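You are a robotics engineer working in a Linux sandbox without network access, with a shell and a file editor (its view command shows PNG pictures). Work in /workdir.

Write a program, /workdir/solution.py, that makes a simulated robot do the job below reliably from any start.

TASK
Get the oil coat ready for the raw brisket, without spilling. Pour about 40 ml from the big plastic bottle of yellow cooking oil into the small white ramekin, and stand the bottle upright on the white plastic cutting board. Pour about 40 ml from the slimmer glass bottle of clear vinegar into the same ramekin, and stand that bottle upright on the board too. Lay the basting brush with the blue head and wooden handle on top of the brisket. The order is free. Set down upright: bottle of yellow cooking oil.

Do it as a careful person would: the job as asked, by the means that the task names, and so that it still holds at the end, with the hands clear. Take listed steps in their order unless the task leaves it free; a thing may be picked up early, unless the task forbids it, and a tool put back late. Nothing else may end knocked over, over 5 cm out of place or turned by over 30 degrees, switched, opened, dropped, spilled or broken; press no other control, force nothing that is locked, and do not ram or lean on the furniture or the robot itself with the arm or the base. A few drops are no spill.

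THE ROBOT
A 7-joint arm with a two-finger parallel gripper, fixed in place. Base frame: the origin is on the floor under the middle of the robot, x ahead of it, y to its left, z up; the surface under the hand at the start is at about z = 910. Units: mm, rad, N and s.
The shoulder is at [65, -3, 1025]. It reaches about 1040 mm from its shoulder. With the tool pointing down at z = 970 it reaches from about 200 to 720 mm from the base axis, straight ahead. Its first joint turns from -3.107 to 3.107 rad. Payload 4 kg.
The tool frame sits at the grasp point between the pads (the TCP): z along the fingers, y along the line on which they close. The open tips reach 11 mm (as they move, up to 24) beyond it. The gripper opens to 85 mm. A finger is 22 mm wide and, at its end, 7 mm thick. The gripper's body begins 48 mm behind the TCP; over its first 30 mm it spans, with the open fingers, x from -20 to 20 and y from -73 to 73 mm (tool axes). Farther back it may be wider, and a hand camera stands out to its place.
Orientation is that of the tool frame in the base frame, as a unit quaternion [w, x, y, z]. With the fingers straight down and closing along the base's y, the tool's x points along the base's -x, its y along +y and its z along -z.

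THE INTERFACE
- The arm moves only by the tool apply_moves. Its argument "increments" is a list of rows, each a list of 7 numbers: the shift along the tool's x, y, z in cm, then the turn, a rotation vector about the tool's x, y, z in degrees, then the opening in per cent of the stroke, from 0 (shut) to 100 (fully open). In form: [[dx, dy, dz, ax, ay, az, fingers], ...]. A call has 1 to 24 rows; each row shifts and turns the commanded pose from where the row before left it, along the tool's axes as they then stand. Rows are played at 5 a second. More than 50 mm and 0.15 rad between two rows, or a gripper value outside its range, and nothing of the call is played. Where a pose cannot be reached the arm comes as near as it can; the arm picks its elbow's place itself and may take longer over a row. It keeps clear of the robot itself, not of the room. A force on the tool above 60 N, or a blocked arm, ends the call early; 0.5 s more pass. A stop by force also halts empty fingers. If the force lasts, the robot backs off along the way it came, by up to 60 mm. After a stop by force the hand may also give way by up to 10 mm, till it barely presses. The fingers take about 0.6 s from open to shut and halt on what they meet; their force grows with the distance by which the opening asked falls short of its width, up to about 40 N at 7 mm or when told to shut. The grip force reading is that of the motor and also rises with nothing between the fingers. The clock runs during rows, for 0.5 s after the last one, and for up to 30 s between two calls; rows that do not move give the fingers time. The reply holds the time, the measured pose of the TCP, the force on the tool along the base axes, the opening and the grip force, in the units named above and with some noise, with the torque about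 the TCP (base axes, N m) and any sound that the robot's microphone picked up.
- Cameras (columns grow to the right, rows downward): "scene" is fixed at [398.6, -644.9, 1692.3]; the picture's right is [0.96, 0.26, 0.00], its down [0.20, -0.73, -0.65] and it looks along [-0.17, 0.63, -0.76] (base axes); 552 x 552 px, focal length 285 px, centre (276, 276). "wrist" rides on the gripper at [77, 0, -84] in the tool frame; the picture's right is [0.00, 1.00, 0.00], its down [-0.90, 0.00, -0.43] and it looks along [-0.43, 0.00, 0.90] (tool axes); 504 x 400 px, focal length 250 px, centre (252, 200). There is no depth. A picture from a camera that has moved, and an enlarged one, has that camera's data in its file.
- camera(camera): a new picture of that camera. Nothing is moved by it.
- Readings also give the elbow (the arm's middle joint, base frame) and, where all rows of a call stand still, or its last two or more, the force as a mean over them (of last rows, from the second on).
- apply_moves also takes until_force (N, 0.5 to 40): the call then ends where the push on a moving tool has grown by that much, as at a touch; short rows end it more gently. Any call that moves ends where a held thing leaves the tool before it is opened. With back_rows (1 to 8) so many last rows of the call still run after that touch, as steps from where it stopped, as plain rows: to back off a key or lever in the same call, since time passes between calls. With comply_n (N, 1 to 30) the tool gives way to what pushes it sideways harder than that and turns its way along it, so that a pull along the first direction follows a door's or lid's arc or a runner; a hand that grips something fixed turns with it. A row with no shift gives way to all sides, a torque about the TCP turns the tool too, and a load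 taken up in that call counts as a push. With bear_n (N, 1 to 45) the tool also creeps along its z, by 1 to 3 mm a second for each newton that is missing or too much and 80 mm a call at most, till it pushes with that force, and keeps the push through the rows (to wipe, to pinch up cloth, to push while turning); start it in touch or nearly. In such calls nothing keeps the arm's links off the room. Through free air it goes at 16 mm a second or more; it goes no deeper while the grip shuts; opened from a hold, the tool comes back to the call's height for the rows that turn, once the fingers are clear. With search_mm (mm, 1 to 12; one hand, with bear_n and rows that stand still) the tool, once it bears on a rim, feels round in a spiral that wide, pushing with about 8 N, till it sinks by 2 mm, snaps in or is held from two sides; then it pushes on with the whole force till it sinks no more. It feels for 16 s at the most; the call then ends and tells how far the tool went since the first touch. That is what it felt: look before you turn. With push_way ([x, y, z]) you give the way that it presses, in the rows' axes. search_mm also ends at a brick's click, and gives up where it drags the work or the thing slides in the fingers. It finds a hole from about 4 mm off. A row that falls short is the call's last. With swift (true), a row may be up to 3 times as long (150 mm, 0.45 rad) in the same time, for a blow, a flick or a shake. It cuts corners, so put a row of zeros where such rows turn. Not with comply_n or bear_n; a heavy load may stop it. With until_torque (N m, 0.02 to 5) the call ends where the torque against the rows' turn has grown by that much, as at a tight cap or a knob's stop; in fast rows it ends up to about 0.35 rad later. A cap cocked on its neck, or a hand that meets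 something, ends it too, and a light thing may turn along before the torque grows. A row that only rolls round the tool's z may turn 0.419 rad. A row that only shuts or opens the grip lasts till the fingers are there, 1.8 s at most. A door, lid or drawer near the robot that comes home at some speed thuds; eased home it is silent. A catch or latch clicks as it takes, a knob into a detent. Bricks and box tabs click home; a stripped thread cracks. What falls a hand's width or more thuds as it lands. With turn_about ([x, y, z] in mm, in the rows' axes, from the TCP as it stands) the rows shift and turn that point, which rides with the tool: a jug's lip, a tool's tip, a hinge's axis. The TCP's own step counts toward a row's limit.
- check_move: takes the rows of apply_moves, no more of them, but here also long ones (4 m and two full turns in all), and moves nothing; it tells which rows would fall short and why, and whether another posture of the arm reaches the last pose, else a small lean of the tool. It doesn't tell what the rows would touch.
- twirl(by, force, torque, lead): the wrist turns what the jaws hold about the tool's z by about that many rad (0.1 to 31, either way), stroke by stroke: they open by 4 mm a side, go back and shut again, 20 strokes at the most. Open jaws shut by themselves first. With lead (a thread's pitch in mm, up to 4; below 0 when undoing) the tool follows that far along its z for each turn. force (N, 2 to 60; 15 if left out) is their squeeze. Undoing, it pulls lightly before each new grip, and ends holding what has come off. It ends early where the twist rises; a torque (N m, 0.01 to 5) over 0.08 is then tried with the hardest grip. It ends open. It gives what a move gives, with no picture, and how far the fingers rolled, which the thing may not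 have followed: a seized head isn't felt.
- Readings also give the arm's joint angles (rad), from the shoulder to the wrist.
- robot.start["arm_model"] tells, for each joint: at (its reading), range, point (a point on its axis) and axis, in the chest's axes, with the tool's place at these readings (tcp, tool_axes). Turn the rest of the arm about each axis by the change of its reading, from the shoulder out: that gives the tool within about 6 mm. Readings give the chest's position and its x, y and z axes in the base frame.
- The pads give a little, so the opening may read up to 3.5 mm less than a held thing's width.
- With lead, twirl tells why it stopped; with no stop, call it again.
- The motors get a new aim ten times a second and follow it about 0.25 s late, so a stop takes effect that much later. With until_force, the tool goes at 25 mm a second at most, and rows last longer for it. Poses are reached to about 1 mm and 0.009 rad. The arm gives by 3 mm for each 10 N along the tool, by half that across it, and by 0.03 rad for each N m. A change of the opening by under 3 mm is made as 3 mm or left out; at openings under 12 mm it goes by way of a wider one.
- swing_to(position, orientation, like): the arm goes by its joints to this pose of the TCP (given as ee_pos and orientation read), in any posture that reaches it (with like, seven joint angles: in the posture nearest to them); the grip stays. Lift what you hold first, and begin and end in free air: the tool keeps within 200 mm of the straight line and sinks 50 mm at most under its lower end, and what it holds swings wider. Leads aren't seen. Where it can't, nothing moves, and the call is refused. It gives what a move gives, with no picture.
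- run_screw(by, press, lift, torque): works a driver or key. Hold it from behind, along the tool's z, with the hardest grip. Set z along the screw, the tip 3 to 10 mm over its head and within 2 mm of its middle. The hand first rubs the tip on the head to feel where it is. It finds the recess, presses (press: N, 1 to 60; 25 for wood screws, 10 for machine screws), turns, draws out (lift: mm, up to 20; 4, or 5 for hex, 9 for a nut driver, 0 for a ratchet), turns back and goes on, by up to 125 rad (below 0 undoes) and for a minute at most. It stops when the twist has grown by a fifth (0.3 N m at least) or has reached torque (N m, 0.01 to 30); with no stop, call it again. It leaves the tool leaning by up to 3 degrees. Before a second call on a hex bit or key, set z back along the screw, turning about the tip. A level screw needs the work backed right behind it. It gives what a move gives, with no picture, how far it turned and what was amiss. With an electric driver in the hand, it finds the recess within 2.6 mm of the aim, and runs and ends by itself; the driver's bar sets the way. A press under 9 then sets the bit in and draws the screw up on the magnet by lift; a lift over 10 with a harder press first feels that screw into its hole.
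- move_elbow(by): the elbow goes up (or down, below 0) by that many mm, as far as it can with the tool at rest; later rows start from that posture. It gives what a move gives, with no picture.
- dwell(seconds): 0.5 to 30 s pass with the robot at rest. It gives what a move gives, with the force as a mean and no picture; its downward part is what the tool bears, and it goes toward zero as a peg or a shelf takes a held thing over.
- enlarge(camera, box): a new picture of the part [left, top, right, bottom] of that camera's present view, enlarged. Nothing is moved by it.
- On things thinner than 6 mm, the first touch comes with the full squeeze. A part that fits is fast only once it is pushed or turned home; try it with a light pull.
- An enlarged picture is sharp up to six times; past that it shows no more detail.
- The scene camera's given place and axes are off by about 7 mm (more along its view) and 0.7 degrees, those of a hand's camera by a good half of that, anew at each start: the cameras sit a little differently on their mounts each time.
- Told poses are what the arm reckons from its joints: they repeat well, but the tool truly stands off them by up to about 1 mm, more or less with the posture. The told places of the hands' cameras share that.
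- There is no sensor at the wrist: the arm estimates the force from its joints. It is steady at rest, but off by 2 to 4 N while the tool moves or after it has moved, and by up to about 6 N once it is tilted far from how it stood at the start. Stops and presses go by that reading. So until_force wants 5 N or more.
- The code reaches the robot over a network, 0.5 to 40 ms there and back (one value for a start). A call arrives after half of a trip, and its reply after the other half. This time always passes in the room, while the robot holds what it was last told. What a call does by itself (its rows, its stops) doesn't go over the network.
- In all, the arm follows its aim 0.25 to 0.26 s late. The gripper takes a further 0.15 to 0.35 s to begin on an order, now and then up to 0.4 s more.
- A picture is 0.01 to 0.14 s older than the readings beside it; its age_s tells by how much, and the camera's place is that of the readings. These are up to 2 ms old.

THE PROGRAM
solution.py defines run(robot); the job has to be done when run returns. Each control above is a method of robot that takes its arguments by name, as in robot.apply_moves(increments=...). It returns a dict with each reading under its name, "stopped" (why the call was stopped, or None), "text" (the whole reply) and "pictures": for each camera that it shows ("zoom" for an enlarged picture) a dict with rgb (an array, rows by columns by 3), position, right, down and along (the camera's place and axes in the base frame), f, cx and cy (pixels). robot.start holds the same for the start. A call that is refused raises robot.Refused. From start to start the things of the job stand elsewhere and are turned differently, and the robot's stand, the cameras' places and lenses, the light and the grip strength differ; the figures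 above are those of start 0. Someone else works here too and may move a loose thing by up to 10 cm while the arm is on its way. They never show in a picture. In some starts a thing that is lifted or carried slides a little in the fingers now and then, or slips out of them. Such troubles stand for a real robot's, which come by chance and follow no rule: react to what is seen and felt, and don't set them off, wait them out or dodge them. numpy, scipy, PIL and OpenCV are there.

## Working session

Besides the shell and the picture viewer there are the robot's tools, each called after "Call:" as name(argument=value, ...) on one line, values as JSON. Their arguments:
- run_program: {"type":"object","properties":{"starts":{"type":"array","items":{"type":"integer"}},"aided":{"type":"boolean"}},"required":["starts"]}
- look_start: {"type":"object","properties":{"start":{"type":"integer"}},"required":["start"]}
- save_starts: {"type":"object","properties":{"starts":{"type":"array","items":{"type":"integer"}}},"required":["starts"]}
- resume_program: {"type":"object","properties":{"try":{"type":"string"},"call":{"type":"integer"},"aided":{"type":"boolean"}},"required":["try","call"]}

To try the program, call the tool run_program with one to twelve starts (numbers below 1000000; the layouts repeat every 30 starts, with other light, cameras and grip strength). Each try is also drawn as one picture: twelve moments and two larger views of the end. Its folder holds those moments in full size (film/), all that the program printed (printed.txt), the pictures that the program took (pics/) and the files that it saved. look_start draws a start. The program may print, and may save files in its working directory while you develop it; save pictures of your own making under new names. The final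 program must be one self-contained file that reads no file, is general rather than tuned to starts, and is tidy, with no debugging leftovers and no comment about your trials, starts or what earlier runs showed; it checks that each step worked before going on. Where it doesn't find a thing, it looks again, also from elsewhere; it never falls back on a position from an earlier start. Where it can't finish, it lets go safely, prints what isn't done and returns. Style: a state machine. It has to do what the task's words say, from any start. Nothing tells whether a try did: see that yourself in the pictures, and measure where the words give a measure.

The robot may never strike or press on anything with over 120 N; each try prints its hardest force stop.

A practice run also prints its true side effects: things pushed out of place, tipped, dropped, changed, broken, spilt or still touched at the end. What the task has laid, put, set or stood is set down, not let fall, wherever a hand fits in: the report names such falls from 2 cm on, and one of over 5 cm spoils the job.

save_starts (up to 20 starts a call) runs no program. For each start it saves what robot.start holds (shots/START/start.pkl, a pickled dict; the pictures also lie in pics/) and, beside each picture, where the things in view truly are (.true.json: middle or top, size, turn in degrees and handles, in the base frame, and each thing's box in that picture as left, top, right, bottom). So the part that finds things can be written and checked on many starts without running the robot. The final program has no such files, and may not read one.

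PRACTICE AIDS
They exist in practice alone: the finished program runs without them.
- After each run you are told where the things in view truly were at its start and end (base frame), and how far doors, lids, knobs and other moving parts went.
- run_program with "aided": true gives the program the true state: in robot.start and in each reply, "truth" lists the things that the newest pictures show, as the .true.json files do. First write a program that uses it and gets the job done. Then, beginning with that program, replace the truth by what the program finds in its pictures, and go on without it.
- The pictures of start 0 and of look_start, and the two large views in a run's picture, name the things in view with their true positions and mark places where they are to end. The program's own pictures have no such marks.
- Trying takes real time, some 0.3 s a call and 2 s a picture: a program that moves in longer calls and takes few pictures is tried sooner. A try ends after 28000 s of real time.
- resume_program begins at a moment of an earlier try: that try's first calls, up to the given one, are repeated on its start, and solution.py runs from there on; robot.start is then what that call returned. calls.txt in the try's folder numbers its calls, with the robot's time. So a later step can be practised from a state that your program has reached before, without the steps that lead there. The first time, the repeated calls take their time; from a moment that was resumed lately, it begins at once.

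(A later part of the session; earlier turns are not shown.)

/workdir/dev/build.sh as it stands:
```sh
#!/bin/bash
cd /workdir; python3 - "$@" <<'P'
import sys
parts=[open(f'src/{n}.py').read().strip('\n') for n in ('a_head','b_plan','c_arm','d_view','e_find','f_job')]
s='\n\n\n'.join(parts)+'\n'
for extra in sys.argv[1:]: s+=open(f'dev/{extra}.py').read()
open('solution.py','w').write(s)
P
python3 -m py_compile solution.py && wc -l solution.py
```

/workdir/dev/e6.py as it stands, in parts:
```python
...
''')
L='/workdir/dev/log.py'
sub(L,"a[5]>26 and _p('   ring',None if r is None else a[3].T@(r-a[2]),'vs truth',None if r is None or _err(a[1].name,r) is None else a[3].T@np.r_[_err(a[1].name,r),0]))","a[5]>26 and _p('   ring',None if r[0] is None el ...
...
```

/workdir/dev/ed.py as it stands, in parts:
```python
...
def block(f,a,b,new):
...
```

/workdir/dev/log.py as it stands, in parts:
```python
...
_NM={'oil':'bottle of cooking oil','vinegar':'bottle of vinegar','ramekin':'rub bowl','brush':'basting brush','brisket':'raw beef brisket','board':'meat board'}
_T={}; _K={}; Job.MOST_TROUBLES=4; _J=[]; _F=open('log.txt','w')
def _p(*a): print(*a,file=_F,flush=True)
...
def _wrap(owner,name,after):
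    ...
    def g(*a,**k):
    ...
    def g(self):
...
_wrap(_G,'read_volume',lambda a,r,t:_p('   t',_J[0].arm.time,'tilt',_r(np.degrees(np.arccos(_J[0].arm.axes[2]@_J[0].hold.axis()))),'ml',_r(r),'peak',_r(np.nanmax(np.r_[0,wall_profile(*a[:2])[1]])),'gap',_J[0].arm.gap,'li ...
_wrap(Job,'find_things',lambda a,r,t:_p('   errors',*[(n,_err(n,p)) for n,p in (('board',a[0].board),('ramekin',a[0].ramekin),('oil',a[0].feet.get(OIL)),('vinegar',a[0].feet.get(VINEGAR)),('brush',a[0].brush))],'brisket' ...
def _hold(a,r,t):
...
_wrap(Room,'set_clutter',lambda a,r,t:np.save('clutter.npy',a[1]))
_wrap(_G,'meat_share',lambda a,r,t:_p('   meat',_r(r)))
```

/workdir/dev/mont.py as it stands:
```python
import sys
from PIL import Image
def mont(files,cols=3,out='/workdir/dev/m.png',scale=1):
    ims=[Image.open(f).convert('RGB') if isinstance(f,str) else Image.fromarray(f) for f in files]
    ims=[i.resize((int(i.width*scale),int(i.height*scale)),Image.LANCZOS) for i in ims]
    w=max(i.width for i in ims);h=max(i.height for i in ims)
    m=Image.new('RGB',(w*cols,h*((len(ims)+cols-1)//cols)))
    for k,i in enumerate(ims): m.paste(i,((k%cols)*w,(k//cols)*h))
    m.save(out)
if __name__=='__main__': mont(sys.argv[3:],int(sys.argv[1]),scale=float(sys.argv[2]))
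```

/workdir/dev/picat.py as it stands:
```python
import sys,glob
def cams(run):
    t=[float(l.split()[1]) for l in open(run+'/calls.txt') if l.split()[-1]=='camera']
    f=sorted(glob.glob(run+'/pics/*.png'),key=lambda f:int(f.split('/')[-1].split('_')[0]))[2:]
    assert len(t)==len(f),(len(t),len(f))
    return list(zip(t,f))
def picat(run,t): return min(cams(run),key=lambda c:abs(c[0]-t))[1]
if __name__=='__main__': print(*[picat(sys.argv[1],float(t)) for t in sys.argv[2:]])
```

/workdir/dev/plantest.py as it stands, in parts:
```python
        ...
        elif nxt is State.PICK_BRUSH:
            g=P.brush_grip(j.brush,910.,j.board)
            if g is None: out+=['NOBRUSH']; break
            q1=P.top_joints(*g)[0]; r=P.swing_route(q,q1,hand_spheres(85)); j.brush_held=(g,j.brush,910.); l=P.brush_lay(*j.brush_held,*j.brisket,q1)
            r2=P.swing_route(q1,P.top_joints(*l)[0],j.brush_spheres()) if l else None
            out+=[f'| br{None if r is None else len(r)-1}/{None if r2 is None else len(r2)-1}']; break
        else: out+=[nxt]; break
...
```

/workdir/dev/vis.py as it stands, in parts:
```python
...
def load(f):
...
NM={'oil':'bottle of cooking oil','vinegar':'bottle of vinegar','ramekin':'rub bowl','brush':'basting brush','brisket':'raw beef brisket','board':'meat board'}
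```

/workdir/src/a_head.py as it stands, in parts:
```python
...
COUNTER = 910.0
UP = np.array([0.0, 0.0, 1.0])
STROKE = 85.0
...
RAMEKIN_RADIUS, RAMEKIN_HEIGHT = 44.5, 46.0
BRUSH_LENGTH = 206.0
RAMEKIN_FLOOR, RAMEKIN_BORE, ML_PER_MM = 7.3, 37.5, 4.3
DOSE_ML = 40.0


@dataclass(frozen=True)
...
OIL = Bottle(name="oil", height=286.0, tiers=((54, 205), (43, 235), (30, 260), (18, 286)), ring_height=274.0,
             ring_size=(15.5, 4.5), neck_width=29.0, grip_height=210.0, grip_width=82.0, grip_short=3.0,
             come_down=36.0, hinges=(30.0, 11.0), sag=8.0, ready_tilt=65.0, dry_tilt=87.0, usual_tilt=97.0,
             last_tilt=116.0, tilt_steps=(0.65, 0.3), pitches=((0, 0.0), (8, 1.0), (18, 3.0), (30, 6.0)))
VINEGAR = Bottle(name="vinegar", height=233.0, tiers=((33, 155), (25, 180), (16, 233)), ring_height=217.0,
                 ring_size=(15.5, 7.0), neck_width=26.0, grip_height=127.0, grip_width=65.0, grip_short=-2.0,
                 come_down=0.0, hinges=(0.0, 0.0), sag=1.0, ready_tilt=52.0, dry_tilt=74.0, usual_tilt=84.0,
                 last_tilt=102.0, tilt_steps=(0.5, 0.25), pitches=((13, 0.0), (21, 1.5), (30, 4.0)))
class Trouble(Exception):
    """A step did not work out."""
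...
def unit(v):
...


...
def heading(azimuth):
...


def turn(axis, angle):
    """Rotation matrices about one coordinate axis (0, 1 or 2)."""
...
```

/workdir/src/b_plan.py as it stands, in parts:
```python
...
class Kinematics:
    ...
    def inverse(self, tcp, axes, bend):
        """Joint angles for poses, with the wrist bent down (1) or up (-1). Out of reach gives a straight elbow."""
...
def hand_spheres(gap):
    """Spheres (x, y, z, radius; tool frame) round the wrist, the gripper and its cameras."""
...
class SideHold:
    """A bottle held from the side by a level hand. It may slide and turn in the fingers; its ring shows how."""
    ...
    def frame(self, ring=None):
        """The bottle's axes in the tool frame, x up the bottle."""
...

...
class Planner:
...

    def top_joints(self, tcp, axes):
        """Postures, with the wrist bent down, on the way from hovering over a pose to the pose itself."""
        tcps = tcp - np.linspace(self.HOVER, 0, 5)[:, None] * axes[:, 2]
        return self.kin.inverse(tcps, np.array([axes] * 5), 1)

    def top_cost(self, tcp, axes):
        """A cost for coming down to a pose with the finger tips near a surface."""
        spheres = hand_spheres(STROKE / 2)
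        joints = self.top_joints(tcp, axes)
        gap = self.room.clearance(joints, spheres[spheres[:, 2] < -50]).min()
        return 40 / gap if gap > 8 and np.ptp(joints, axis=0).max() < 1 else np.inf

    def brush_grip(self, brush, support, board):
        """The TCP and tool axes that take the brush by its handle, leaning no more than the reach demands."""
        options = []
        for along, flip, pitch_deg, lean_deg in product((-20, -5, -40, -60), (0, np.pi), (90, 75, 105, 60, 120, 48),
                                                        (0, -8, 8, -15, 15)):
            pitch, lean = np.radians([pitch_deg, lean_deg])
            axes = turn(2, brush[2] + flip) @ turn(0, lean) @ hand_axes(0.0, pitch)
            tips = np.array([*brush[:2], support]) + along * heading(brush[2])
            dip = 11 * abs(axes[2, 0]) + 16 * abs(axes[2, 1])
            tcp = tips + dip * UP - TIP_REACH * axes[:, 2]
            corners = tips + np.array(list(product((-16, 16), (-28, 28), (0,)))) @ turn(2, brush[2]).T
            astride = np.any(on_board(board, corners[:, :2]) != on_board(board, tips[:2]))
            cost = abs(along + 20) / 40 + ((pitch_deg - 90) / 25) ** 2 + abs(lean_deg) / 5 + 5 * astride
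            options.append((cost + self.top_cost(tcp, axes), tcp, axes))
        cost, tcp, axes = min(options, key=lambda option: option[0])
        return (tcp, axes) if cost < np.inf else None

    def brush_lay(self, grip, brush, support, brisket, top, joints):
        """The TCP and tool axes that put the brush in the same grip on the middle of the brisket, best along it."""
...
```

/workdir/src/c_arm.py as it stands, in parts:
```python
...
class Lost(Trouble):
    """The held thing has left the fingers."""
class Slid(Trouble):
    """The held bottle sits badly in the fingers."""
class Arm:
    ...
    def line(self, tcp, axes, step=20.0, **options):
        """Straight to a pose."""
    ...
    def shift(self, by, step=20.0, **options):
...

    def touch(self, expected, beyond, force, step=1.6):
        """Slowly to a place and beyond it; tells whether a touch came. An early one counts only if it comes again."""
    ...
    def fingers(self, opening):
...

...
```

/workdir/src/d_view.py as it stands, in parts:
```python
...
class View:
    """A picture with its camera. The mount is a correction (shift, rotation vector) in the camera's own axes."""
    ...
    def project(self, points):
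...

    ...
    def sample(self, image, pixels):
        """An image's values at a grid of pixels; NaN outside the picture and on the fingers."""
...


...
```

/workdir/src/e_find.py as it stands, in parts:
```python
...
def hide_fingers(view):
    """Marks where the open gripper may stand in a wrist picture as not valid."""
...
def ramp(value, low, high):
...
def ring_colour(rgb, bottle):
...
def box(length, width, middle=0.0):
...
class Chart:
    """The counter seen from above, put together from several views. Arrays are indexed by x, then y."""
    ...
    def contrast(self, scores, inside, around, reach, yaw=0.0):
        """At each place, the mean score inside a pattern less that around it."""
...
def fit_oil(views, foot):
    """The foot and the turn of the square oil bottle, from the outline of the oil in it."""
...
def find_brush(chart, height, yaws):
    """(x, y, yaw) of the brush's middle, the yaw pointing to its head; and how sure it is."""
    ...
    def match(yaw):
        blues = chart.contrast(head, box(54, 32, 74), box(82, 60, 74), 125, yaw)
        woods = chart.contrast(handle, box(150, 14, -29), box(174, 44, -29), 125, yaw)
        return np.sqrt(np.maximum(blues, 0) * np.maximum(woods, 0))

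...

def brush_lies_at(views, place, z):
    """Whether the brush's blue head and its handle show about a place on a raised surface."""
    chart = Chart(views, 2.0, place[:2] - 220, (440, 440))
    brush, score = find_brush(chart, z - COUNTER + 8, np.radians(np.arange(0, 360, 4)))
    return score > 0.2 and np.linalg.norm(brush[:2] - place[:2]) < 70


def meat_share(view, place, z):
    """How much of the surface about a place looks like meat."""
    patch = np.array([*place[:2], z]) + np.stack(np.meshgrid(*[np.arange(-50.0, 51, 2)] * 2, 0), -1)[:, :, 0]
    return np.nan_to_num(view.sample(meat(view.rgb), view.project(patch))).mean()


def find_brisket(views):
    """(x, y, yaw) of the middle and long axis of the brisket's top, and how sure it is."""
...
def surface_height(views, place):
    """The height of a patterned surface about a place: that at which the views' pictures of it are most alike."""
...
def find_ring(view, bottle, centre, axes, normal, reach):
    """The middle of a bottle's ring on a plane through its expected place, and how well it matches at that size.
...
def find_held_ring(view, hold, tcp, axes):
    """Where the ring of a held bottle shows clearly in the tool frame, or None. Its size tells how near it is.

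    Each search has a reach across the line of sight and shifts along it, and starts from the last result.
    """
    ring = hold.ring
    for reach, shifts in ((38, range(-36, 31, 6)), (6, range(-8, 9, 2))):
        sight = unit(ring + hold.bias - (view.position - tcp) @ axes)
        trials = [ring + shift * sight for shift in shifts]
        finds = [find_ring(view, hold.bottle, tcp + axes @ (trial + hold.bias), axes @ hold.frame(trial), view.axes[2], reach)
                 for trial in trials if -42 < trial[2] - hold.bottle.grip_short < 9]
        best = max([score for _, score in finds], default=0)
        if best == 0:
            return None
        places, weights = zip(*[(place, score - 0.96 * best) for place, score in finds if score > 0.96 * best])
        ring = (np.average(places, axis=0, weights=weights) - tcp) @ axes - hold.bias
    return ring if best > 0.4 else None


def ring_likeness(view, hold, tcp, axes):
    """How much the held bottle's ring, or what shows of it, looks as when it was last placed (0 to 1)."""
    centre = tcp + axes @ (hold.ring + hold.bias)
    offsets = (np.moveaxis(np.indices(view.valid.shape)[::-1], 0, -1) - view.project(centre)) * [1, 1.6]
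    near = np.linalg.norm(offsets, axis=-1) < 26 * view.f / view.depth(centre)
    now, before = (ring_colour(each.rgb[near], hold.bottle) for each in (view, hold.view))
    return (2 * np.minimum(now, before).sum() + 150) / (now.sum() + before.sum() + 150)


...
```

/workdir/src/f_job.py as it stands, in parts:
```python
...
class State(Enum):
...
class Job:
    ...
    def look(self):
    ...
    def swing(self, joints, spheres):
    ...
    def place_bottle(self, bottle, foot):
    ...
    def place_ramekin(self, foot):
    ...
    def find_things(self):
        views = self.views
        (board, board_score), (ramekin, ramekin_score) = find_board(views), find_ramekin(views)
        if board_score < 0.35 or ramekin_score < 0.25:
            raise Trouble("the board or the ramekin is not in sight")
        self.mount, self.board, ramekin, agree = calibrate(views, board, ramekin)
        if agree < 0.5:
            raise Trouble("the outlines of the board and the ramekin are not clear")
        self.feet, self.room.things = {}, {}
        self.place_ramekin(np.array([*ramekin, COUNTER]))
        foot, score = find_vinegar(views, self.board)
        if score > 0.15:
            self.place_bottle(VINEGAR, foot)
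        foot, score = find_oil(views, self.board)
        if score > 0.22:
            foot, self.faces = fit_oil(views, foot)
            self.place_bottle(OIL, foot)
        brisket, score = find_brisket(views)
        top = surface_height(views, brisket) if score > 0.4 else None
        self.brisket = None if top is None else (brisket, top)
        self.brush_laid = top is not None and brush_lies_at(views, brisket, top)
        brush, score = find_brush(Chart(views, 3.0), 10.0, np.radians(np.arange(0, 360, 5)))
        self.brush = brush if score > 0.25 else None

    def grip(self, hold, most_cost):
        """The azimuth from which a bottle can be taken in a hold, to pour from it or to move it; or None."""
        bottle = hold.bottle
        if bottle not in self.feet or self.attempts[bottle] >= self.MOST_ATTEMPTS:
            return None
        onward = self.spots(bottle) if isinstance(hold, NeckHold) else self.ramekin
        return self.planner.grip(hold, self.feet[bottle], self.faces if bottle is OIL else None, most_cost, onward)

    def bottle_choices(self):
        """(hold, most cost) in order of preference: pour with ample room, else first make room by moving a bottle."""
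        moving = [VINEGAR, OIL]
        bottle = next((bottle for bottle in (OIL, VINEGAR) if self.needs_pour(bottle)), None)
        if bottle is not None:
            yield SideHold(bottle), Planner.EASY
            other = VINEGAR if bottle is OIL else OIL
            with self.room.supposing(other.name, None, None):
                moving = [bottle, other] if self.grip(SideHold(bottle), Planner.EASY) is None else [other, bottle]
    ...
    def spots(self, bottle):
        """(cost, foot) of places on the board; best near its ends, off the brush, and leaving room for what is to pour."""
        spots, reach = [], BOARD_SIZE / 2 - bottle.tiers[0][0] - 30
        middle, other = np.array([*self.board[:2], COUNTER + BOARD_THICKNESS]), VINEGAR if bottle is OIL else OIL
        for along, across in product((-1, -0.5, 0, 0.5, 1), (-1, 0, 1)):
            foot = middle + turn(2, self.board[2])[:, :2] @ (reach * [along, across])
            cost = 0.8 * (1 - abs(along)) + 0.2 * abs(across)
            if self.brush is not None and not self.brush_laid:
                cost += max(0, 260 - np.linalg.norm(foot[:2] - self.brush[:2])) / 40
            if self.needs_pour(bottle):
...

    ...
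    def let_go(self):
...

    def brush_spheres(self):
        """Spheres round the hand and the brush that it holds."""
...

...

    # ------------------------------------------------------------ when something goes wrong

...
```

```bash
cd /workdir; python3 - <<'P'
import sys
sys.path.insert(0,'dev'); from ed import *
block(B,"    def top_joints(self, tcp, axes):","    def top_cost(",'''    def hover(self, tcp, axes, share=1.0):
        """A pose some share of the hovering height above another. Far out, the hand leans back to reach it."""
        outward = (tcp - self.kin.shoulder) * [1, 1, 0]
        lean = share * np.interp(np.linalg.norm(outward), (560, 680), (0.0, 0.3))
        axes = Rotation.from_rotvec(lean * unit(np.cross(outward, UP))).as_matrix() @ axes
        return tcp - share * self.HOVER * axes[:, 2], axes

    def top_joints(self, tcp, axes):
        """Postures, with the wrist bent down, on the way from hovering over a pose to the pose itself."""
        tcps, all_axes = zip(*[self.hover(tcp, axes, share) for share in np.linspace(1, 0, 5)])
        return self.kin.inverse(np.array(tcps), np.array(all_axes), 1)

''')
sub(B,'''product((-20, -5, -40, -60), (0, np.pi), (90, 75, 105, 60, 120, 48),
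                                                        (0, -8, 8, -15, 15)):''','''product((-20, -5, -40, -60), (0, np.pi),
                                                        (90, 84, 96, 75, 105, 60, 120, 48), (0, -5, 5, -12, 12)):''')
sub(B,"((pitch_deg - 90) / 25) ** 2 + abs(lean_deg) / 5 + 5 * astride","abs(pitch_deg - 90) / 7 + abs(lean_deg) / 2.5 + 5 * astride")

block(E,"def brush_lies_at(views, place, z):","def meat_share(",'''def brush_slide(view, points, along):
    """How far a held brush has slid toward its head, given the points that lay so far along it from its middle."""
    rgb, pixels = cv2.GaussianBlur(view.rgb, (0, 0), 2), view.project(points)[None]
    lit = ramp(rgb.max(-1), 50, 80)
    handle, head = (np.nan_to_num(view.sample((colour(rgb) - 0.4) * lit, pixels)[0]) for colour in (wood, blue))
    return max(np.arange(-40.0, 110.0, 2.0), key=lambda slide: handle[box(*BRUSH_HANDLE)(along - slide, 0)].sum()
               + head[box(*BRUSH_HEAD)(along - slide, 0)].sum() - abs(slide) / 25)


''')
sub(E,'''        blues = chart.contrast(head, box(54, 32, 74), box(82, 60, 74), 125, yaw)
        woods = chart.contrast(handle, box(150, 14, -29), box(174, 44, -29), 125, yaw)
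''','''        blues = chart.contrast(head, box(*BRUSH_HEAD), box(*BRUSH_HEAD + [28, 28, 0]), 125, yaw)
        woods = chart.contrast(handle, box(*BRUSH_HANDLE), box(*BRUSH_HANDLE + [24, 30, 0]), 125, yaw)
''')
sub(A,"BRUSH_LENGTH = 206.0\n","")
sub(A,"RAMEKIN_FLOOR, RAMEKIN_BORE, ML_PER_MM = 7.3, 37.5, 4.3\n","""RAMEKIN_FLOOR, RAMEKIN_BORE, ML_PER_MM = 7.3, 37.5, 4.3
BRUSH_LENGTH = 206.0
BRUSH_HEAD, BRUSH_HANDLE = np.array([54, 32, 74]), np.array([150, 14, -29])     # length, width, place along the brush
""")
block(E,"    ring = hold.ring\n    for reach, shifts in","def ring_likeness(",'''    ring, bottle = hold.ring, hold.bottle
    for reach, shifts in ((38, range(-36, 31, 6)), (6, range(-8, 9, 2))):
        finds = []
        for trial in ring + np.outer(shifts, unit(ring + hold.bias - (view.position - tcp) @ axes)):
            centre = tcp + axes @ (trial + hold.bias)
            place, score = find_ring(view, bottle, centre, axes @ hold.frame(trial), view.axes[2], reach)
            if place is not None and -42 < trial[2] + (place - centre) @ axes[:, 2] - bottle.grip_short < 9:
                finds.append((trial + (place - centre) @ axes, score))
        if not finds:
            return None
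        rings, scores = map(np.array, zip(*finds))
        ring = np.average(rings, axis=0, weights=np.maximum(scores - 0.96 * scores.max(), 0))
    return ring if scores.max() > 0.4 else None


''')

block(F,"        self.feet, self.room.things = {}, {}\n","    def grip(self, hold",'''        self.room.things = {}
        self.place_ramekin(np.array([*ramekin, COUNTER]))
        self.find_bottles()
        self.find_meat_and_brush()

    def find_bottles(self):
        """A faint find counts where the bottle stood last: the other one may hide a part of it."""
        before, self.feet = self.feet, {}
        for bottle, find, least in ((VINEGAR, find_vinegar, 0.15), (OIL, find_oil, 0.22)):
            foot, score = find(self.views, self.board)
            if score > least:
                if bottle is OIL:
                    foot, self.faces = fit_oil(self.views, foot)
                self.place_bottle(bottle, foot)
            elif score > least / 3 and bottle in before and np.linalg.norm(foot - before[bottle]) < 25:
                self.place_bottle(bottle, before[bottle])

    def find_meat_and_brush(self):
        """The brisket's height is measured once, as the brush may later lie on it."""
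        yaws = np.radians(np.arange(0, 360, 4))
        brush, score = find_brush(Chart(self.views, 3.0), 10.0, yaws)
        self.brush, self.brush_laid = (brush, self.support(brush)) if score > 0.25 else None, False
        brisket, sure = find_brisket(self.views)
        top = None if sure < 0.4 else self.brisket[1] if self.brisket else surface_height(self.views, brisket)
        self.brisket = None if top is None else (brisket, top)
        if self.brisket:
            brush, on_top = find_brush(Chart(self.views, 2.0, brisket[:2] - 260, (520, 520)), top - COUNTER + 8, yaws)
            self.brush_laid = on_top > 0.2 and np.linalg.norm(brush[:2] - brisket[:2]) < 70
            if on_top > max(score, 0.25):
                self.brush = brush, top

''')
sub(F,"np.linalg.norm(foot[:2] - self.brush[:2])","np.linalg.norm(foot[:2] - self.brush[0][:2])")
block(F,"    def brush_spheres(self):","    # ------------------------------------------------------------ when something goes wrong",'''    def brush_points(self, along):
        """Points of the held brush in the tool frame, so far along it from its middle."""
        (tcp, axes), brush, support = self.brush_held
        return ([*brush[:2], support + 6] + along[:, None] * heading(brush[2]) - tcp) @ axes

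    def brush_spheres(self):
        points = self.brush_points(np.linspace(-0.5, 0.5, 7) * BRUSH_LENGTH)
        return np.vstack([hand_spheres(20.0), np.column_stack([points, np.full(7, 22.0)])])

    def pick_brush(self):
        """Looks at the brush from just above, pinches its handle and lifts it."""
        arm, planner, (brush, support) = self.arm, self.planner, self.brush
        self.attempts["brush"] += 1
        self.fresh = False
        grip = planner.brush_grip(brush, support, self.board)
        if grip is None:
            raise Trouble("no room to take the brush")
        arm.opening = 100.0
        self.swing(planner.top_joints(*grip)[0], hand_spheres(STROKE))
        chart = Chart([hide_fingers(self.look())], 1.0, brush[:2] - 160, (320, 320))
        seen, score = find_brush(chart, support - COUNTER + 9, brush[2] + np.radians(np.arange(-12, 12.5, 1)))
        if score < 0.15 or np.linalg.norm(seen[:2] - brush[:2]) > 15:
            raise Trouble("the brush does not lie where it was expected")
        spin = turn(2, seen[2] - brush[2])
        tcp, axes = [*seen[:2], 0] + spin @ (grip[0] - [*brush[:2], 0]), spin @ grip[1]
        arm.opening = 42.0
        arm.line(*planner.hover(tcp, axes, 0.6))
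        arm.line(tcp - 12 * axes[:, 2], axes, step=15)
        arm.touch(tcp, (4 if support < COUNTER + 20 else 12) * axes[:, 2], 7)
        support += arm.tcp[2] - tcp[2]
        arm.line(arm.tcp + 2.5 * UP, axes)
        arm.fingers(0)
        if not 7 < arm.gap < 26:
            raise Trouble("the fingers did not close on the brush's handle")
        self.brush_held = arm.aim, seen, support + 2.5
        arm.shift(15 * UP, step=8)
        arm.line(*planner.hover(*self.brush_held[0]))
        if arm.gap < 7:
            raise Lost("the brush did not come along")
        return State.LAY_BRUSH

    def check_over_brisket(self):
        """Sees that the brisket is below, and follows the brush if it has slid along its handle."""
        arm, view, along = self.arm, self.look(), np.arange(-220.0, 220.0, 2.0)
        if meat_share(view, *self.brisket) < 0.15:
            raise Trouble("the brisket does not lie where it was expected")
        slide = brush_slide(view, arm.tcp + self.brush_points(along) @ arm.axes.T, along)
        if abs(slide) > 25:
            grip, brush, support = self.brush_held
            self.brush_held = grip, brush + slide * heading(brush[2]), support
            raise Slid("the brush has slid in the fingers")

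    def lay_brush(self):
        """Brings the brush over the brisket (or else back), lowers it to just above the meat and lets go."""
        arm, planner, (brisket, top) = self.arm, self.planner, self.brisket
        self.attempts["set down"] += 1
        going_back = self.attempts["set down"] > 3
        lay = self.brush_held[0] if going_back else planner.brush_lay(*self.brush_held, brisket, top + 4, arm.joints)
        if lay is None:
            raise Trouble("no room to lay the brush down")
        tcp, axes = lay
        self.swing(planner.top_joints(tcp, axes)[0], self.brush_spheres())
        if arm.gap < 7:
            raise Lost("the brush has left the fingers")
        if not going_back:
            self.check_over_brisket()
        arm.line(*planner.hover(tcp, axes, 0.4))
        arm.line(tcp - 15 * axes[:, 2], axes)
        arm.touch(tcp, np.zeros(3), 5)
        self.let_go()
        arm.shift(10 * UP)
        arm.line(*planner.hover(tcp, axes))
        arm.fingers(100)
        return State.SURVEY

''')
s=open('dev/log.py').read()
s=s.replace("_wrap(_G,'meat_share'","_wrap(_G,'brush_slide',lambda a,r,t:_p('   slide',r,'true',np.round(_J[0].arm.axes.T@(_T[_NM['brush']]['c']-_J[0].arm.tcp)) if _T else None,'held',_J[0].brush_points(np.zeros(1))[0]))\n_wrap(_G,'meat_share'").replace("('brush',a[0].brush))","('brush',a[0].brush and a[0].brush[0]))")
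open('dev/log.py','w').write(s)
P
dev/build.sh; cat dev/lay.py; cat dev/vis.py | head -30
```

```text
1809 solution.py
exec(open('/workdir/dev/vis.py').read())
st=pickle.load(open('/workdir/shots/0/start.pkl','rb')); kin=Kinematics(st)
class R: start=st
def setup(s,mapped=True):
    T=truth_of(s); j=Job(R); H,Rk,o=kitchen(list(T.values()))
    j.room.set_clutter(np.load(f'dev/H{s}.npy') if mapped and os.path.exists(f'dev/H{s}.npy') else H)
    j.board=np.r_[T['meat board']['top'][:2],np.radians(T['meat board']['yaw'])]
    j.place_ramekin(np.r_[T['rub bowl']['centre'][:2],910.])
    for b in (OIL,VINEGAR): j.place_bottle(b,np.r_[T[NM[b.name]]['centre'][:2],910.])
    j.faces=np.radians(T[NM['oil']]['yaw']); tb=T.get(NM['brush'])
    j.brush=np.r_[tb['centre'][:2],np.radians(tb['yaw'])] if tb else np.r_[Rk@[550,300]+o,j.board[2]]
    j.brisket=(np.r_[Rk@[541,-225]+o,j.board[2]-np.radians(111)],955.); j.mapped=True
    return j,Rk,o
def draw(j,s,k=0.42):
    H=j.room.heights; im=cv2.applyColorMap(u8(H*0.7),cv2.COLORMAP_JET)[...,::-1].copy(); im[H<=0]=40
    im=cv2.resize(im,None,fx=10*k,fy=10*k,interpolation=cv2.INTER_NEAREST)
    P=lambda p:tuple(np.int32((np.array(p[:2])-Room.CORNER[:2]+5)[::-1]*k).tolist())
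    for b,c in ((OIL,(255,255,0)),(VINEGAR,(0,255,255))): cv2.circle(im,P(j.feet[b]),int(b.tiers[0][0]*k),c,2)
    for a in range(4): cv2.line(im,P(j.feet[OIL]),P(j.feet[OIL]+90*heading(j.faces+a*np.pi/2)),(255,255,0),1)
    cv2.circle(im,P(j.ramekin),int(44*k),(255,255,255),2); cv2.circle(im,P(kin.shoulder),int(52*k),(255,0,0),2); cv2.circle(im,P(Room.MAST[0]),int(32*k),(255,0,255),2)
    cv2.polylines(im,[np.int32([P(p) for p in board_shape(*j.board,0)[:24]])],True,(200,200,200),1)
    cv2.line(im,P(j.brush[:2]-103*heading(j.brush[2])[:2]),P(j.brush[:2]+103*heading(j.brush[2])[:2]),(80,80,255),2)
    im=np.ascontiguousarray(im[::-1,::-1][40:520]); cv2.putText(im,str(s),(5,25),0,0.8,(255,255,255),2); return im
if __name__=='__main__' and sys.argv[0].endswith('lay.py'):
    mont([draw(setup(int(s))[0],s) for s in sys.argv[1:]],2,scale=1)
import sys,pickle,json,time,glob,os
from PIL import Image
for f in ('src/a_head.py','src/b_plan.py','src/c_arm.py','src/d_view.py','src/e_find.py','src/f_job.py','dev/truth.py'):
    if os.path.exists('/workdir/'+f): exec(compile(open('/workdir/'+f).read(),f,'exec'))
sys.path.insert(0,'/workdir/dev'); from mont import mont
np.set_printoptions(precision=2,suppress=True,linewidth=200)
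def load(f):
    p=json.load(open(f[:-4]+'.json')); p={k:(np.array(v) if isinstance(v,list) else v) for k,v in p.items()}
    p['rgb']=np.array(Image.open(f).convert('RGB')); return p
def truth_of(s): return {t['name']:t for t in json.load(open(f'/workdir/shots/{s%30}/pics/000_scene.true.json'))['things']}
def u8(x): return np.clip(np.nan_to_num(x),0,255).astype(np.uint8)
DBG={}
RUNS={int(r.split('start')[1]):r for r in sorted(glob.glob('/workdir/runs/01[67]_start*'))}; RUNS=dict(sorted(RUNS.items()))
def survey_pics(s): return [load(f) for f in sorted(glob.glob(RUNS[s]+'/pics/*wrist.png'))[1:17]]
NM={'oil':'bottle of cooking oil','vinegar':'bottle of vinegar','ramekin':'rub bowl','brush':'basting brush','brisket':'raw beef brisket','board':'meat board'}
```

```bash
cd /workdir; python3 - <<'P'
import sys
sys.path.insert(0,'dev'); from ed import *
sub(F,"arm.aim, seen, support + 2.5","arm.aim, seen, support")
sub('dev/lay.py',"    j.brisket=(","    j.brush=(j.brush,910.)\n    j.brisket=(")
s=open('dev/plantest.py').read().replace("P.brush_grip(j.brush,910.,j.board)","P.brush_grip(*j.brush,j.board)").replace("(g,j.brush,910.)","(g,*j.brush)").replace("""len(r2)-1}']; break""","""len(r2)-1} tilt{np.degrees(np.arccos(-g[1][2,2])):.0f} q3 {P.top_joints(*g)[:,3].min():.2f} c{P.top_cost(*g):.1f}']; break""")
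open('dev/plantest.py','w').write(s)
P
cat > dev/t40.py <<'P'
exec(open('/workdir/dev/vis.py').read())
from picat import cams
for run in sys.argv[1:]:
  D=pickle.load(open(run+'/looks.pkl','rb')); C=cams(run); pk=None
  for i,d in enumerate(D[:len(C)]):
    if d['state']=='pick_brush': pk=d
    if d['state']=='lay_brush':
        v=View(load(C[i][1]),d['mount'],d['balance']); c,yaw,_=d['truth'][NM['brush']]; way=heading(np.radians(yaw))
        along=np.arange(-220.,220,2); out=[]
        m=d['axes'].T@(c-d['tcp']); w=d['axes'].T@way
        for off in (0,-30,-80,20):
            out.append(brush_slide(v,c+(along[:,None]+off)*way,along)+off)
        print(run,d['t'],'mid',m.round(),'way',w.round(1),out)
P
python3 dev/t40.py runs/026_start13 runs/026_start5 runs/028* runs/029*; (python3 dev/plantest.py $(seq 0 14) > /tmp/p1.txt 2>&1 &  python3 dev/plantest.py $(seq 15 29) > /tmp/p2.txt 2>&1; wait); cat /tmp/p1.txt /tmp/p2.txt | sed 's/ | .*| br/ br/' | paste - - -
```

```text
runs/026_start13 435.5 mid [-20.  -0.  31.] way [-1.  -0.   0.3] [np.float64(0.0), np.float64(0.0), np.float64(0.0), np.float64(0.0)]
runs/026_start5 390.0 mid [20.  0. 19.] way [ 1. -0. -0.] [np.float64(-2.0), np.float64(-2.0), np.float64(-2.0), np.float64(-2.0)]
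runs/028_start14 426.1 mid [20. -0. 28.] way [ 1.  -0.   0.3] [np.float64(0.0), np.float64(0.0), np.float64(0.0), np.float64(0.0)]
runs/028_start19 293.0 mid [16. -1. 21.] way [ 1. -0. -0.] [np.float64(2.0), np.float64(2.0), np.float64(2.0), np.float64(2.0)]
runs/028_start2 358.2 mid [10. -0. 20.] way [ 1.  -0.  -0.3] [np.float64(-2.0), np.float64(-2.0), np.float64(-2.0), np.float64(-2.0)]
runs/028_start22 302.4 mid [23. -0. 21.] way [ 1. -0. -0.] [np.float64(0.0), np.float64(0.0), np.float64(0.0), np.float64(0.0)]
runs/028_start4 584.6 mid [25. -0. 20.] way [ 1. -0.  0.] [np.float64(-4.0), np.float64(-4.0), np.float64(-4.0), np.float64(-4.0)]
runs/028_start8 568.0 mid [20.  0. 20.] way [ 1. -0.  0.] [np.float64(0.0), np.float64(0.0), np.float64(0.0), np.float64(0.0)]
runs/029_start11 416.6 mid [24.  0. 22.] way [1. 0. 0.] [np.float64(0.0), np.float64(0.0), np.float64(0.0), np.float64(0.0)]
runs/029_start14 440.8 mid [20.  0. 28.] way [ 1.  -0.   0.3] [np.float64(0.0), np.float64(0.0), np.float64(0.0), np.float64(0.0)]
runs/029_start16 262.0 mid [102.   9.  -4.] way [ 1.   0.1 -0.3] [np.float64(0.0), np.float64(0.0), np.float64(0.0), np.float64(4.0)]
runs/029_start16 364.9 mid [26. -1. 17.] way [ 1. -0. -0.] [np.float64(2.0), np.float64(2.0), np.float64(2.0), np.float64(2.0)]
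runs/029_start28 295.3 mid [18. -0. 32.] way [ 1.  -0.   0.3] [np.float64(-2.0), np.float64(-2.0), np.float64(-2.0), np.float64(-2.0)]
runs/029_start4 462.7 mid [24.  1. 21.] way [1. 0. 0.] [np.float64(-2.0), np.float64(-2.0), np.float64(-2.0), np.float64(-2.0)]
runs/029_start8 413.5 mid [20.  0. 20.] way [ 1. -0. -0.] [np.float64(2.0), np.float64(2.0), np.float64(2.0), np.float64(2.0)]
0 br2/2 tilt0 q3 0.93 c0.6  3	1 br2/2 tilt0 q3 0.73 c0.7  4	2 br2/3 tilt6 q3 0.41 c0.9  6
3 br2/2 tilt0 q3 0.72 c0.6  3	4 br2/2 tilt0 q3 0.94 c0.8  4	5 br2/2 tilt0 q3 0.93 c0.6  4
6 br2/2 tilt0 q3 0.93 c0.6  4	7 br2/3 tilt0 q3 0.93 c0.8  4	8 br2/2 tilt0 q3 0.98 c0.6  10
9 br2/2 tilt0 q3 0.86 c0.6  4	10 br2/3 tilt0 q3 0.96 c0.7  3	11 br3/2 tilt0 q3 1.02 c0.7  12
12 br2/2 tilt0 q3 0.72 c0.6  3	13 br2/2 tilt6 q3 0.45 c0.7  3	14 br2/2 tilt0 q3 0.72 c0.6  5
15 br1/2 tilt0 q3 1.11 c0.7  17	16 br1/2 tilt0 q3 0.66 c1.0  14	17 br2/2 tilt0 q3 0.73 c0.7  5
18 br2/2 tilt0 q3 0.86 c0.6  4	19 br2/2 tilt0 q3 0.96 c0.6  7	20 br2/2 tilt6 q3 0.51 c0.7  4
21 br1/2 tilt0 q3 0.38 c1.3  3	22 br1/2 tilt0 q3 0.98 c0.6  13	23 br2/2 tilt0 q3 0.86 c1.0  4
24 br2/2 tilt0 q3 0.93 c0.6  4	25 br2/2 tilt6 q3 0.45 c0.7  3	26 br2/2 tilt0 q3 0.90 c0.7  5
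27 br3/2 tilt0 q3 0.96 c0.6  3	28 br2/2 tilt0 q3 0.60 c0.7  9	29 br2/2 tilt0 q3 0.86 c0.6  5
```

```bash
cd /workdir; python3 dev/t32.py runs/029_start4 runs/029_start11 runs/029_start8 runs/028_start4 runs/028_start8 runs/028_start14 2>&1 | cut -c1-420
```

```text
runs/029_start4
  oil 80.1 bias [-2.5  0.7  4.1]: -0/-0(e0,0 L0.96) -1/7(e1,0 L0.07*) -4/11(e0,-1 L0.22*) -4/11(e1,-1 L0.89) -4/11(e1,-2 L0.81) -4/11(e-0,-1 L0.32*) 
  vin 158.7 bias None: SLID(0.16) 
  vin 253.7 bias None: -0/-0(e0,1 L0.96) -0/-0(e-0,1 L0.86) -0/-0(e-0,1 L0.72) -0/-0(e-0,1 L0.65) -0/-0(e0,0 L0.72) -0/-0(e0,0 L0.86) SLID(0.37) 
runs/029_start11
  oil 145.9 bias [ 0.9 -0.9  1. ]: -0/-0(e0,-0 L0.93) 1/4(e1,-0 L0.48*) 1/4(e1,-0 L0.83) 1/4(e1,0 L0.78) 1/4(e1,-0 L0.81) 1/4(e1,1 L0.93) 0/5(e-0,1 L0.73*) 
  vin 220.5 bias [-0.5 -1.   0.5]: SLID(0.14) 
  vin 319.6 bias [ 0.9  0.1 -0.6]: -0/-0(e0,-1 L0.95) -1/0(e1,-0 L0.17*) -1/0(e1,-1 L0.89) -1/0(e1,-1 L0.89) -1/0(e1,-1 L0.80) -1/0(e1,-0 L0.80) -1/0(e0,0 L0.84) -1/0(e-3,-0 L0.79) 
runs/029_start8
  oil 81.0 bias [-0.   2.7  1.1]: -0/-0(e0,0 L0.90) -1/11(e-0,0 L0.08*) -1/14(e2,1 L0.08*) -1/14(e2,0 L0.82) -1/14(e2,1 L0.87) -1/14(e2,1 L0.86) -8/11(e2,-0 L0.27*) -8/11(e-2,-1 L0.94) 
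  vin 175.1 bias None: -0/-0(e-1,0 L0.95) -0/-1(e0,-1 L0.29*) 14/3(e-0,-1 L0.52*) 14/3(e-0,-1 L0.95) 14/3(e-1,-1 L0.91) 14/3(e-1,-1 L0.89) 
  vin 307.1 bias None: -0/-0(e0,-0 L0.97) -0/-0(e-0,1 L0.76) -0/-0(e0,-0 L0.44*) -0/-0(e1,0 L0.94) -0/-0(e0,-0 L0.94) -0/-0(e-0,-0 L0.90) -0/-0(e-1,-0 L0.89) 
runs/028_start4
  oil 80.0 bias [-3.3  0.1  3.1]: -0/-0(e0,-1 L0.95) -0/5(e1,-0 L0.19*) -0/5(e1,-0 L0.80) -0/5(e0,0 L0.76) -0/5(e0,-0 L0.79) -0/5(e1,-0 L0.93) -0/5(e-0,-0 L0.85) -0/5(e1,0 L0.86) 
  vin 167.8 bias None: -0/-0(e0,-1 L0.95) -0/-0(e0,-0 L0.75) -0/-0(e0,-0 L0.71) -0/-0(e-0,-0 L0.71) -0/-0(e-0,0 L0.71) -0/-0(e0,-0 L0.68) -0/-0(e0,-0 L0.76) 2/-0(e1,-2 L0.16*) 2/-0(e2,-2 L0.98) 
  vin 331.6 bias None: -0/-0(e-1,1 L0.98) -0/-0(e-0,1 L0.81) SLID(0.04) SLID(0.04) SLID(0.05) SLID(0.05) 17/-2(e3,-0 L0.17*) 17/-2(e2,-1 L0.96) 
  vin 481.9 bias None: -0/-0(e-1,-0 L0.96) -0/-0(e-0,0 L0.70) -0/-0(e1,1 L0.65) -0/-0(e0,1 L0.62) -0/-0(e1,0 L0.66) -0/-0(e0,0 L0.72) 5/-1(e0,-2 L0.06*) 
runs/028_start8
  oil 76.8 bias [-0.4  2.6  1.5]: -0/-0(e0,0 L0.91) 8/9(e2,8 L0.08*) -5/12(e0,-1 L0.72*) -5/12(e1,-0 L0.85) -5/12(e0,-0 L0.88) -5/12(e0,0 L0.86) 
  vin 219.0 bias [-1.8  4.2 -0.1]: -0/1(e1,-0 L0.05*) 
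  vin 312.6 bias [-1.2  5.4  0.8]: SLID(0.05) 
  vin 409.1 bias [-2.5  4.  -0.3]: -0/-0(e-1,0 L0.98) 11/3(e-2,1 L0.18*) 11/3(e-2,2 L0.83) 11/3(e-3,2 L0.83) 11/3(e-2,2 L0.82) 22/3(e-1,4 L0.13*) 26/1(e1,8 L0.27*) 26/1(e-4,7 L0.91) 
runs/028_start14
  oil 119.1 bias [-1.1  1.6  2. ]: -0/-0(e0,0 L0.91) -0/-0(e1,1 L0.68) SLID(0.24) 18/-7(e3,7 L0.26*) 15/-5(e1,3 L0.65*) 15/-5(e-2,4 L0.76) 
  oil 239.0 bias [-2.1  1.   5. ]: -0/-0(e0,0 L0.92) -2/5(e0,1 L0.39*) -2/5(e1,0 L0.77) -3/6(e-1,1 L0.71*) -3/6(e-0,1 L0.87) -2/5(e0,1 L0.75*) -1/5(e-1,0 L0.72*) 
  vin 318.8 bias [-1.4 -0.4  1.9]: -0/-0(e0,-1 L0.98) -0/-0(e1,-1 L0.91) -0/-0(e0,-1 L0.88) -0/-0(e0,-0 L0.88) -0/-0(e1,-1 L0.87) -0/-0(e-0,-1 L0.88) -0/-0(e1,-0 L0.92) -0/-0(e-0,-0 L0.97) 
```

```bash
cd /workdir; cat > dev/t41.py <<'P'
exec(open('/workdir/dev/vis.py').read())
from picat import cams
np.set_printoptions(precision=1)
run,t=sys.argv[1],float(sys.argv[2])
D=pickle.load(open(run+'/looks.pkl','rb')); C=cams(run); i=int(np.argmin([abs(d['t']-t) for d in D])); d=D[i]
v=View(load(C[i][1]),d['mount'],d['balance']); hold=SideHold(VINEGAR)
f=find_ring
def find_ring(view,bottle,centre,axes,normal,reach):
    r=f(view,bottle,centre,axes,normal,reach); print(reach,(centre-d['tcp'])@d['axes'],None if r[0] is None else (r[0]-d['tcp'])@d['axes'],round(r[1],2)); return r
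print(find_held_ring(v,hold,d['tcp'],d['axes']), (d['truth'][NM['vinegar']][0]+100.5*UP-d['tcp'])@d['axes'])
P
python3 dev/t41.py runs/029_start11 222.2 | tail -14;  python3 dev/t41.py runs/029_start4 160.3 | tail -16
```

```text
38 [91.2 -0.4  9.9] [57.1 -0.2 -6.3] 0.31
38 [91.8 -0.5 15.9] None 0.0
38 [92.4 -0.7 21.9] None 0.0
38 [93.  -0.9 27.8] None 0.0
6 [ 60.2   0.3 -19.3] [ 65.4  -0.5 -16.8] 0.17
6 [ 59.6   0.3 -17.4] [ 64.9   0.1 -14.9] 0.22
6 [ 59.    0.2 -15.5] [ 64.2   0.5 -13. ] 0.26
6 [ 58.4   0.1 -13.6] [ 63.4   0.9 -11.2] 0.31
6 [ 57.8   0.1 -11.7] [62.9  0.7 -9.2] 0.37
6 [57.2  0.  -9.8] [62.2  0.4 -7.4] 0.38
6 [56.6 -0.1 -7.9] [61.6 -0.  -5.4] 0.39
6 [56.  -0.1 -5.9] [60.8 -0.2 -3.6] 0.36
6 [55.3 -0.2 -4. ] [59.8 -0.4 -1.9] 0.34
None [60.5  0.4 -3.5]
38 [90.  0. -2.] [ 56.8  -2.4 -17.7] 0.27
38 [91.5 -0.1  3.8] [ 57.4   0.2 -12.3] 0.22
38 [93.  -0.2  9.6] None 0.0
38 [94.5 -0.3 15.4] None 0.0
38 [96.  -0.5 21.2] None 0.0
38 [97.5 -0.6 27. ] None 0.0
6 [ 58.6  -1.9 -25.5] None 0.0
6 [ 58.1  -2.  -23.6] None 0.0
6 [ 57.7  -2.1 -21.6] None 0.0
6 [ 57.2  -2.2 -19.7] None 0.0
6 [ 56.8  -2.4 -17.7] None 0.0
6 [ 56.3  -2.5 -15.8] None 0.0
6 [ 55.9  -2.6 -13.8] [ 61.1  -1.5 -11.4] 0.16
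6 [ 55.5  -2.7 -11.9] [60.6 -1.4 -9.4] 0.2
6 [55.  -2.9 -9.9] [60.  -1.  -7.5] 0.23
None [60.6  0.2 -1.9]
```

```bash
cd /workdir; cat >> dev/t41.py <<'P'
tr=(d['truth'][NM['vinegar']][0]+100.5*UP-d['tcp'])@d['axes']
for dz in (-8,-4,0,4,8): find_ring(v,VINEGAR,d['tcp']+d['axes']@(tr+[0,0,dz]),d['axes'],v.axes[2],6)
c=v.project(d['tcp']+d['axes']@tr).astype(int); im=np.hstack([v.rgb,np.dstack([255*ring_colour(v.rgb,VINEGAR)]*3)]); 
for x in (-3.5,3.5):
  for p in v.project(d['tcp']+(tr+15.5*heading(np.arange(0,6.28,.2))[:,::-1]+[x,0,0])@d['axes'].T): im[int(p[1]),int(p[0])+504]=(255,0,0)
Image.fromarray(u8(np.hstack([im[c[1]-50:c[1]+50,c[0]-90:c[0]+90],im[c[1]-50:c[1]+50,504+c[0]-90:504+c[0]+90]]))).resize((1080,300)).save(f'/tmp/r{run[-2:]}.png')
P
python3 dev/t41.py runs/029_start11 222.2 | tail -5;  python3 dev/t41.py runs/029_start4 160.3 | tail -5; python3 dev/mont.py 1 0.8 /tmp/r11.png /tmp/rt4.png
```

```text
6 [ 60.5   0.4 -11.5] [ 63.3   0.3 -10.2] 0.39
6 [60.5  0.4 -7.5] [61.5  0.1 -7. ] 0.41
6 [60.5  0.4 -3.5] [60.9 -0.5 -3.3] 0.4
6 [60.5  0.4  0.5] [60.  -0.9  0.3] 0.36
6 [60.5  0.4  4.5] [58.9 -1.4  3.7] 0.34
6 [60.6  0.2 -9.9] [61.8  1.4 -9.3] 0.44
6 [60.6  0.2 -5.9] [61.1  1.3 -5.7] 0.5
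6 [60.6  0.2 -1.9] [60.2  1.1 -2.1] 0.61
6 [60.6  0.2  2.1] [59.2  1.   1.5] 0.69
6 [60.6  0.2  6.1] [58.2  1.   5. ] 0.64
```

View /workdir/dev/m.png

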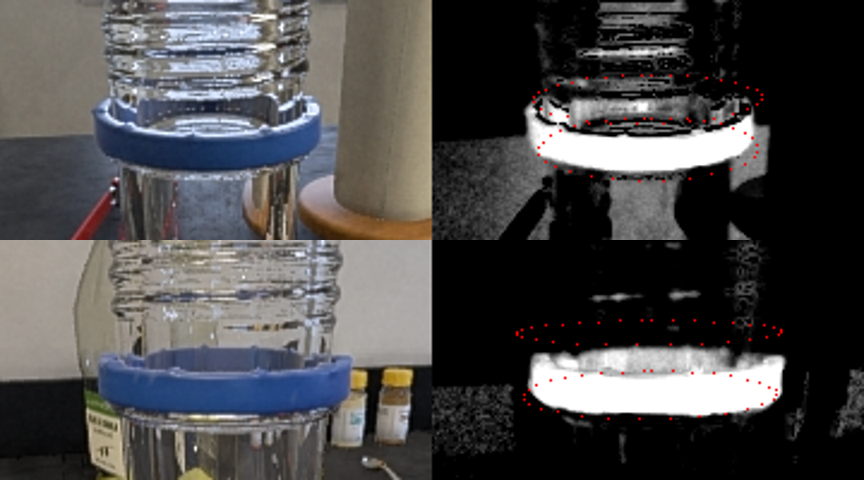

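```bash
cd /workdir; python3 - <<'P'
import sys
sys.path.insert(0,'dev'); from ed import *
sub(E,"((38, range(-36, 31, 6)), (6, range(-8, 9, 2)))","((38, range(-36, 25, 6)), (10, range(-18, 25, 6)), (6, range(-6, 7, 2)))")
P
python3 dev/t32.py runs/029_start4 runs/029_start11 runs/029_start8 runs/029_start14 runs/028_start4 runs/028_start8 runs/028_start14 2>&1 | cut -c1-300
```

```text
runs/029_start4
  oil 80.1 bias [-2.9  0.6  4.5]: -0/-0(e0,0 L0.96) 0/7(e1,1 L0.07*) -2/10(e0,-1 L0.22*) -2/10(e1,-1 L0.89) -2/10(e1,-1 L0.81) -3/11(e-0,-1 L0.32*) 
  vin 158.7 bias None: -4/-1(e4,-2 L0.16*) 
  vin 253.7 bias None: -0/-0(e0,1 L0.96) -0/-0(e-0,1 L0.86) -0/-0(e-0,1 L0.72) -0/-0(e-0,1 L0.65) -0/-0(e0,0 L0.72) -0/-0(e0,0 L0.86) SLID(0.37) 
runs/029_start11
  oil 145.9 bias [ 0.4 -0.8  2.3]: -0/-0(e0,-0 L0.93) 1/4(e1,0 L0.48*) 1/4(e1,0 L0.83) 1/4(e1,1 L0.78) 1/4(e1,0 L0.81) 1/4(e1,1 L0.93) 2/5(e-1,2 L0.73*) 
  vin 220.5 bias [-0.5 -1.   0.7]: 5/-1(e5,3 L0.14*) 
  vin 319.6 bias [ 1.   0.1 -0.5]: -0/-0(e0,-1 L0.95) -1/0(e1,-1 L0.17*) -1/0(e1,-1 L0.89) -1/0(e0,-1 L0.89) -1/0(e0,-1 L0.80) -1/0(e1,-0 L0.80) -1/0(e0,-0 L0.84) -1/0(e-2,-0 L0.79) 
runs/029_start8
  oil 81.0 bias [-0.1  2.7  1.2]: -0/-0(e0,0 L0.90) -7/13(e-1,-1 L0.08*) -5/15(e0,0 L0.08*) -5/15(e1,-1 L0.82) -5/15(e1,-0 L0.87) -5/15(e1,-0 L0.86) -7/11(e1,-0 L0.27*) -7/11(e-1,-1 L0.94) 
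  vin 175.1 bias None: -0/-0(e-1,0 L0.95) SLID(0.29) 14/3(e-0,-1 L0.22*) 14/3(e-0,-1 L0.95) 14/3(e-1,-1 L0.91) 14/3(e-1,-1 L0.89) 
  vin 307.1 bias None: -0/-0(e0,-0 L0.97) -0/-0(e-0,1 L0.76) -0/-0(e0,-1 L0.44*) -0/-0(e1,0 L0.94) -0/-0(e0,-0 L0.94) -0/-0(e-0,-1 L0.90) -0/-0(e-1,-0 L0.89) 
runs/029_start14
  oil 118.3 bias [-0.8  1.8  2.2]: -0/-0(e0,1 L0.91) 0/-7(e1,-0 L0.30*) 0/-7(e1,-0 L0.70) 0/-7(e1,0 L0.70) 0/-7(e0,-1 L0.72) 0/-7(e1,0 L0.71) 0/-7(e1,0 L0.84) 0/-6(e2,-1 L0.58*) 0/-6(e-2,-1 L0.86) 
  vin 243.5 bias [-1.7  1.   2.3]: -0/-0(e0,0 L0.94) -0/-0(e-0,0 L0.82) -0/-0(e-0,1 L0.82) -0/-0(e0,1 L0.82) -0/-0(e-0,0 L0.82) -0/-0(e0,0 L0.82) -0/-0(e-0,1 L0.82) -0/-0(e0,1 L0.84) 
runs/028_start4
  oil 80.0 bias [-3.4  0.1  2.8]: -0/-0(e0,-1 L0.95) -1/5(e1,-1 L0.19*) -1/5(e1,-0 L0.80) -1/5(e0,0 L0.77) -1/5(e0,-0 L0.79) -1/5(e1,-0 L0.93) -1/5(e-0,-1 L0.85) -1/5(e1,-0 L0.86) 
  vin 167.8 bias None: -0/-0(e0,-1 L0.95) -0/-0(e0,-0 L0.75) -0/-0(e0,-0 L0.71) -0/-0(e-0,-0 L0.71) -0/-0(e-0,0 L0.71) -0/-0(e0,-0 L0.68) -0/-0(e0,-0 L0.76) 2/-0(e1,-3 L0.16*) 2/-0(e2,-4 L0.98) 
  vin 331.6 bias None: -0/-0(e-1,1 L0.98) -0/-0(e-0,1 L0.81) SLID(0.04) SLID(0.04) SLID(0.05) 2/12(e-8,-11 L0.05*) 17/-2(e3,0 L0.22*) 17/-2(e2,-0 L0.96) 
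  vin 481.9 bias None: -0/-0(e-1,-0 L0.96) -0/-0(e-0,0 L0.70) -0/-0(e1,1 L0.65) -0/-0(e0,1 L0.62) -0/-0(e1,0 L0.66) -0/-0(e0,0 L0.72) 5/-1(e1,-4 L0.06*) 
runs/028_start8
  oil 76.8 bias [-0.4  2.6  1.5]: -0/-0(e0,0 L0.91) -6/12(e-0,-0 L0.08*) -5/12(e0,-0 L0.73*) -5/12(e1,-0 L0.85) -5/12(e0,-0 L0.88) -5/12(e0,0 L0.86) 
  vin 219.0 bias [-1.9  4.2 -0.1]: 2/1(e2,2 L0.05*) 
  vin 312.6 bias [-1.3  5.4  0.7]: 3/3(e5,2 L0.05*) 
  vin 409.1 bias [-2.6  4.  -0.2]: -0/-0(e-1,0 L0.98) 11/3(e-2,1 L0.18*) 11/3(e-2,2 L0.83) 11/3(e-3,2 L0.83) 11/3(e-2,2 L0.82) 21/4(e-1,3 L0.12*) 25/1(e-0,4 L0.26*) 25/1(e-3,4 L0.91) 
runs/028_start14
  oil 119.1 bias [-1.3  1.5  2.4]: -0/-0(e0,0 L0.91) -0/-0(e1,1 L0.68) SLID(0.24) 13/-8(e1,-0 L0.26*) 15/-5(e1,4 L0.66*) 15/-5(e-3,5 L0.76) 
  oil 239.0 bias [-1.6  0.9  3.5]: -0/-0(e0,0 L0.92) -3/5(e0,1 L0.39*) -3/5(e1,0 L0.76) -4/5(e-0,0 L0.71*) -4/5(e-0,-0 L0.87) -4/5(e0,0 L0.75*) -2/5(e-0,-0 L0.72*) 
  vin 318.8 bias [-1.5 -0.4  1.4]: -0/-0(e0,-1 L0.98) -0/-0(e1,-1 L0.91) -0/-0(e0,-1 L0.88) -0/-0(e0,-0 L0.88) -0/-0(e1,-1 L0.87) -0/-0(e-0,-1 L0.88) -0/-0(e1,-0 L0.92) -0/-0(e-0,-0 L0.97) 
```

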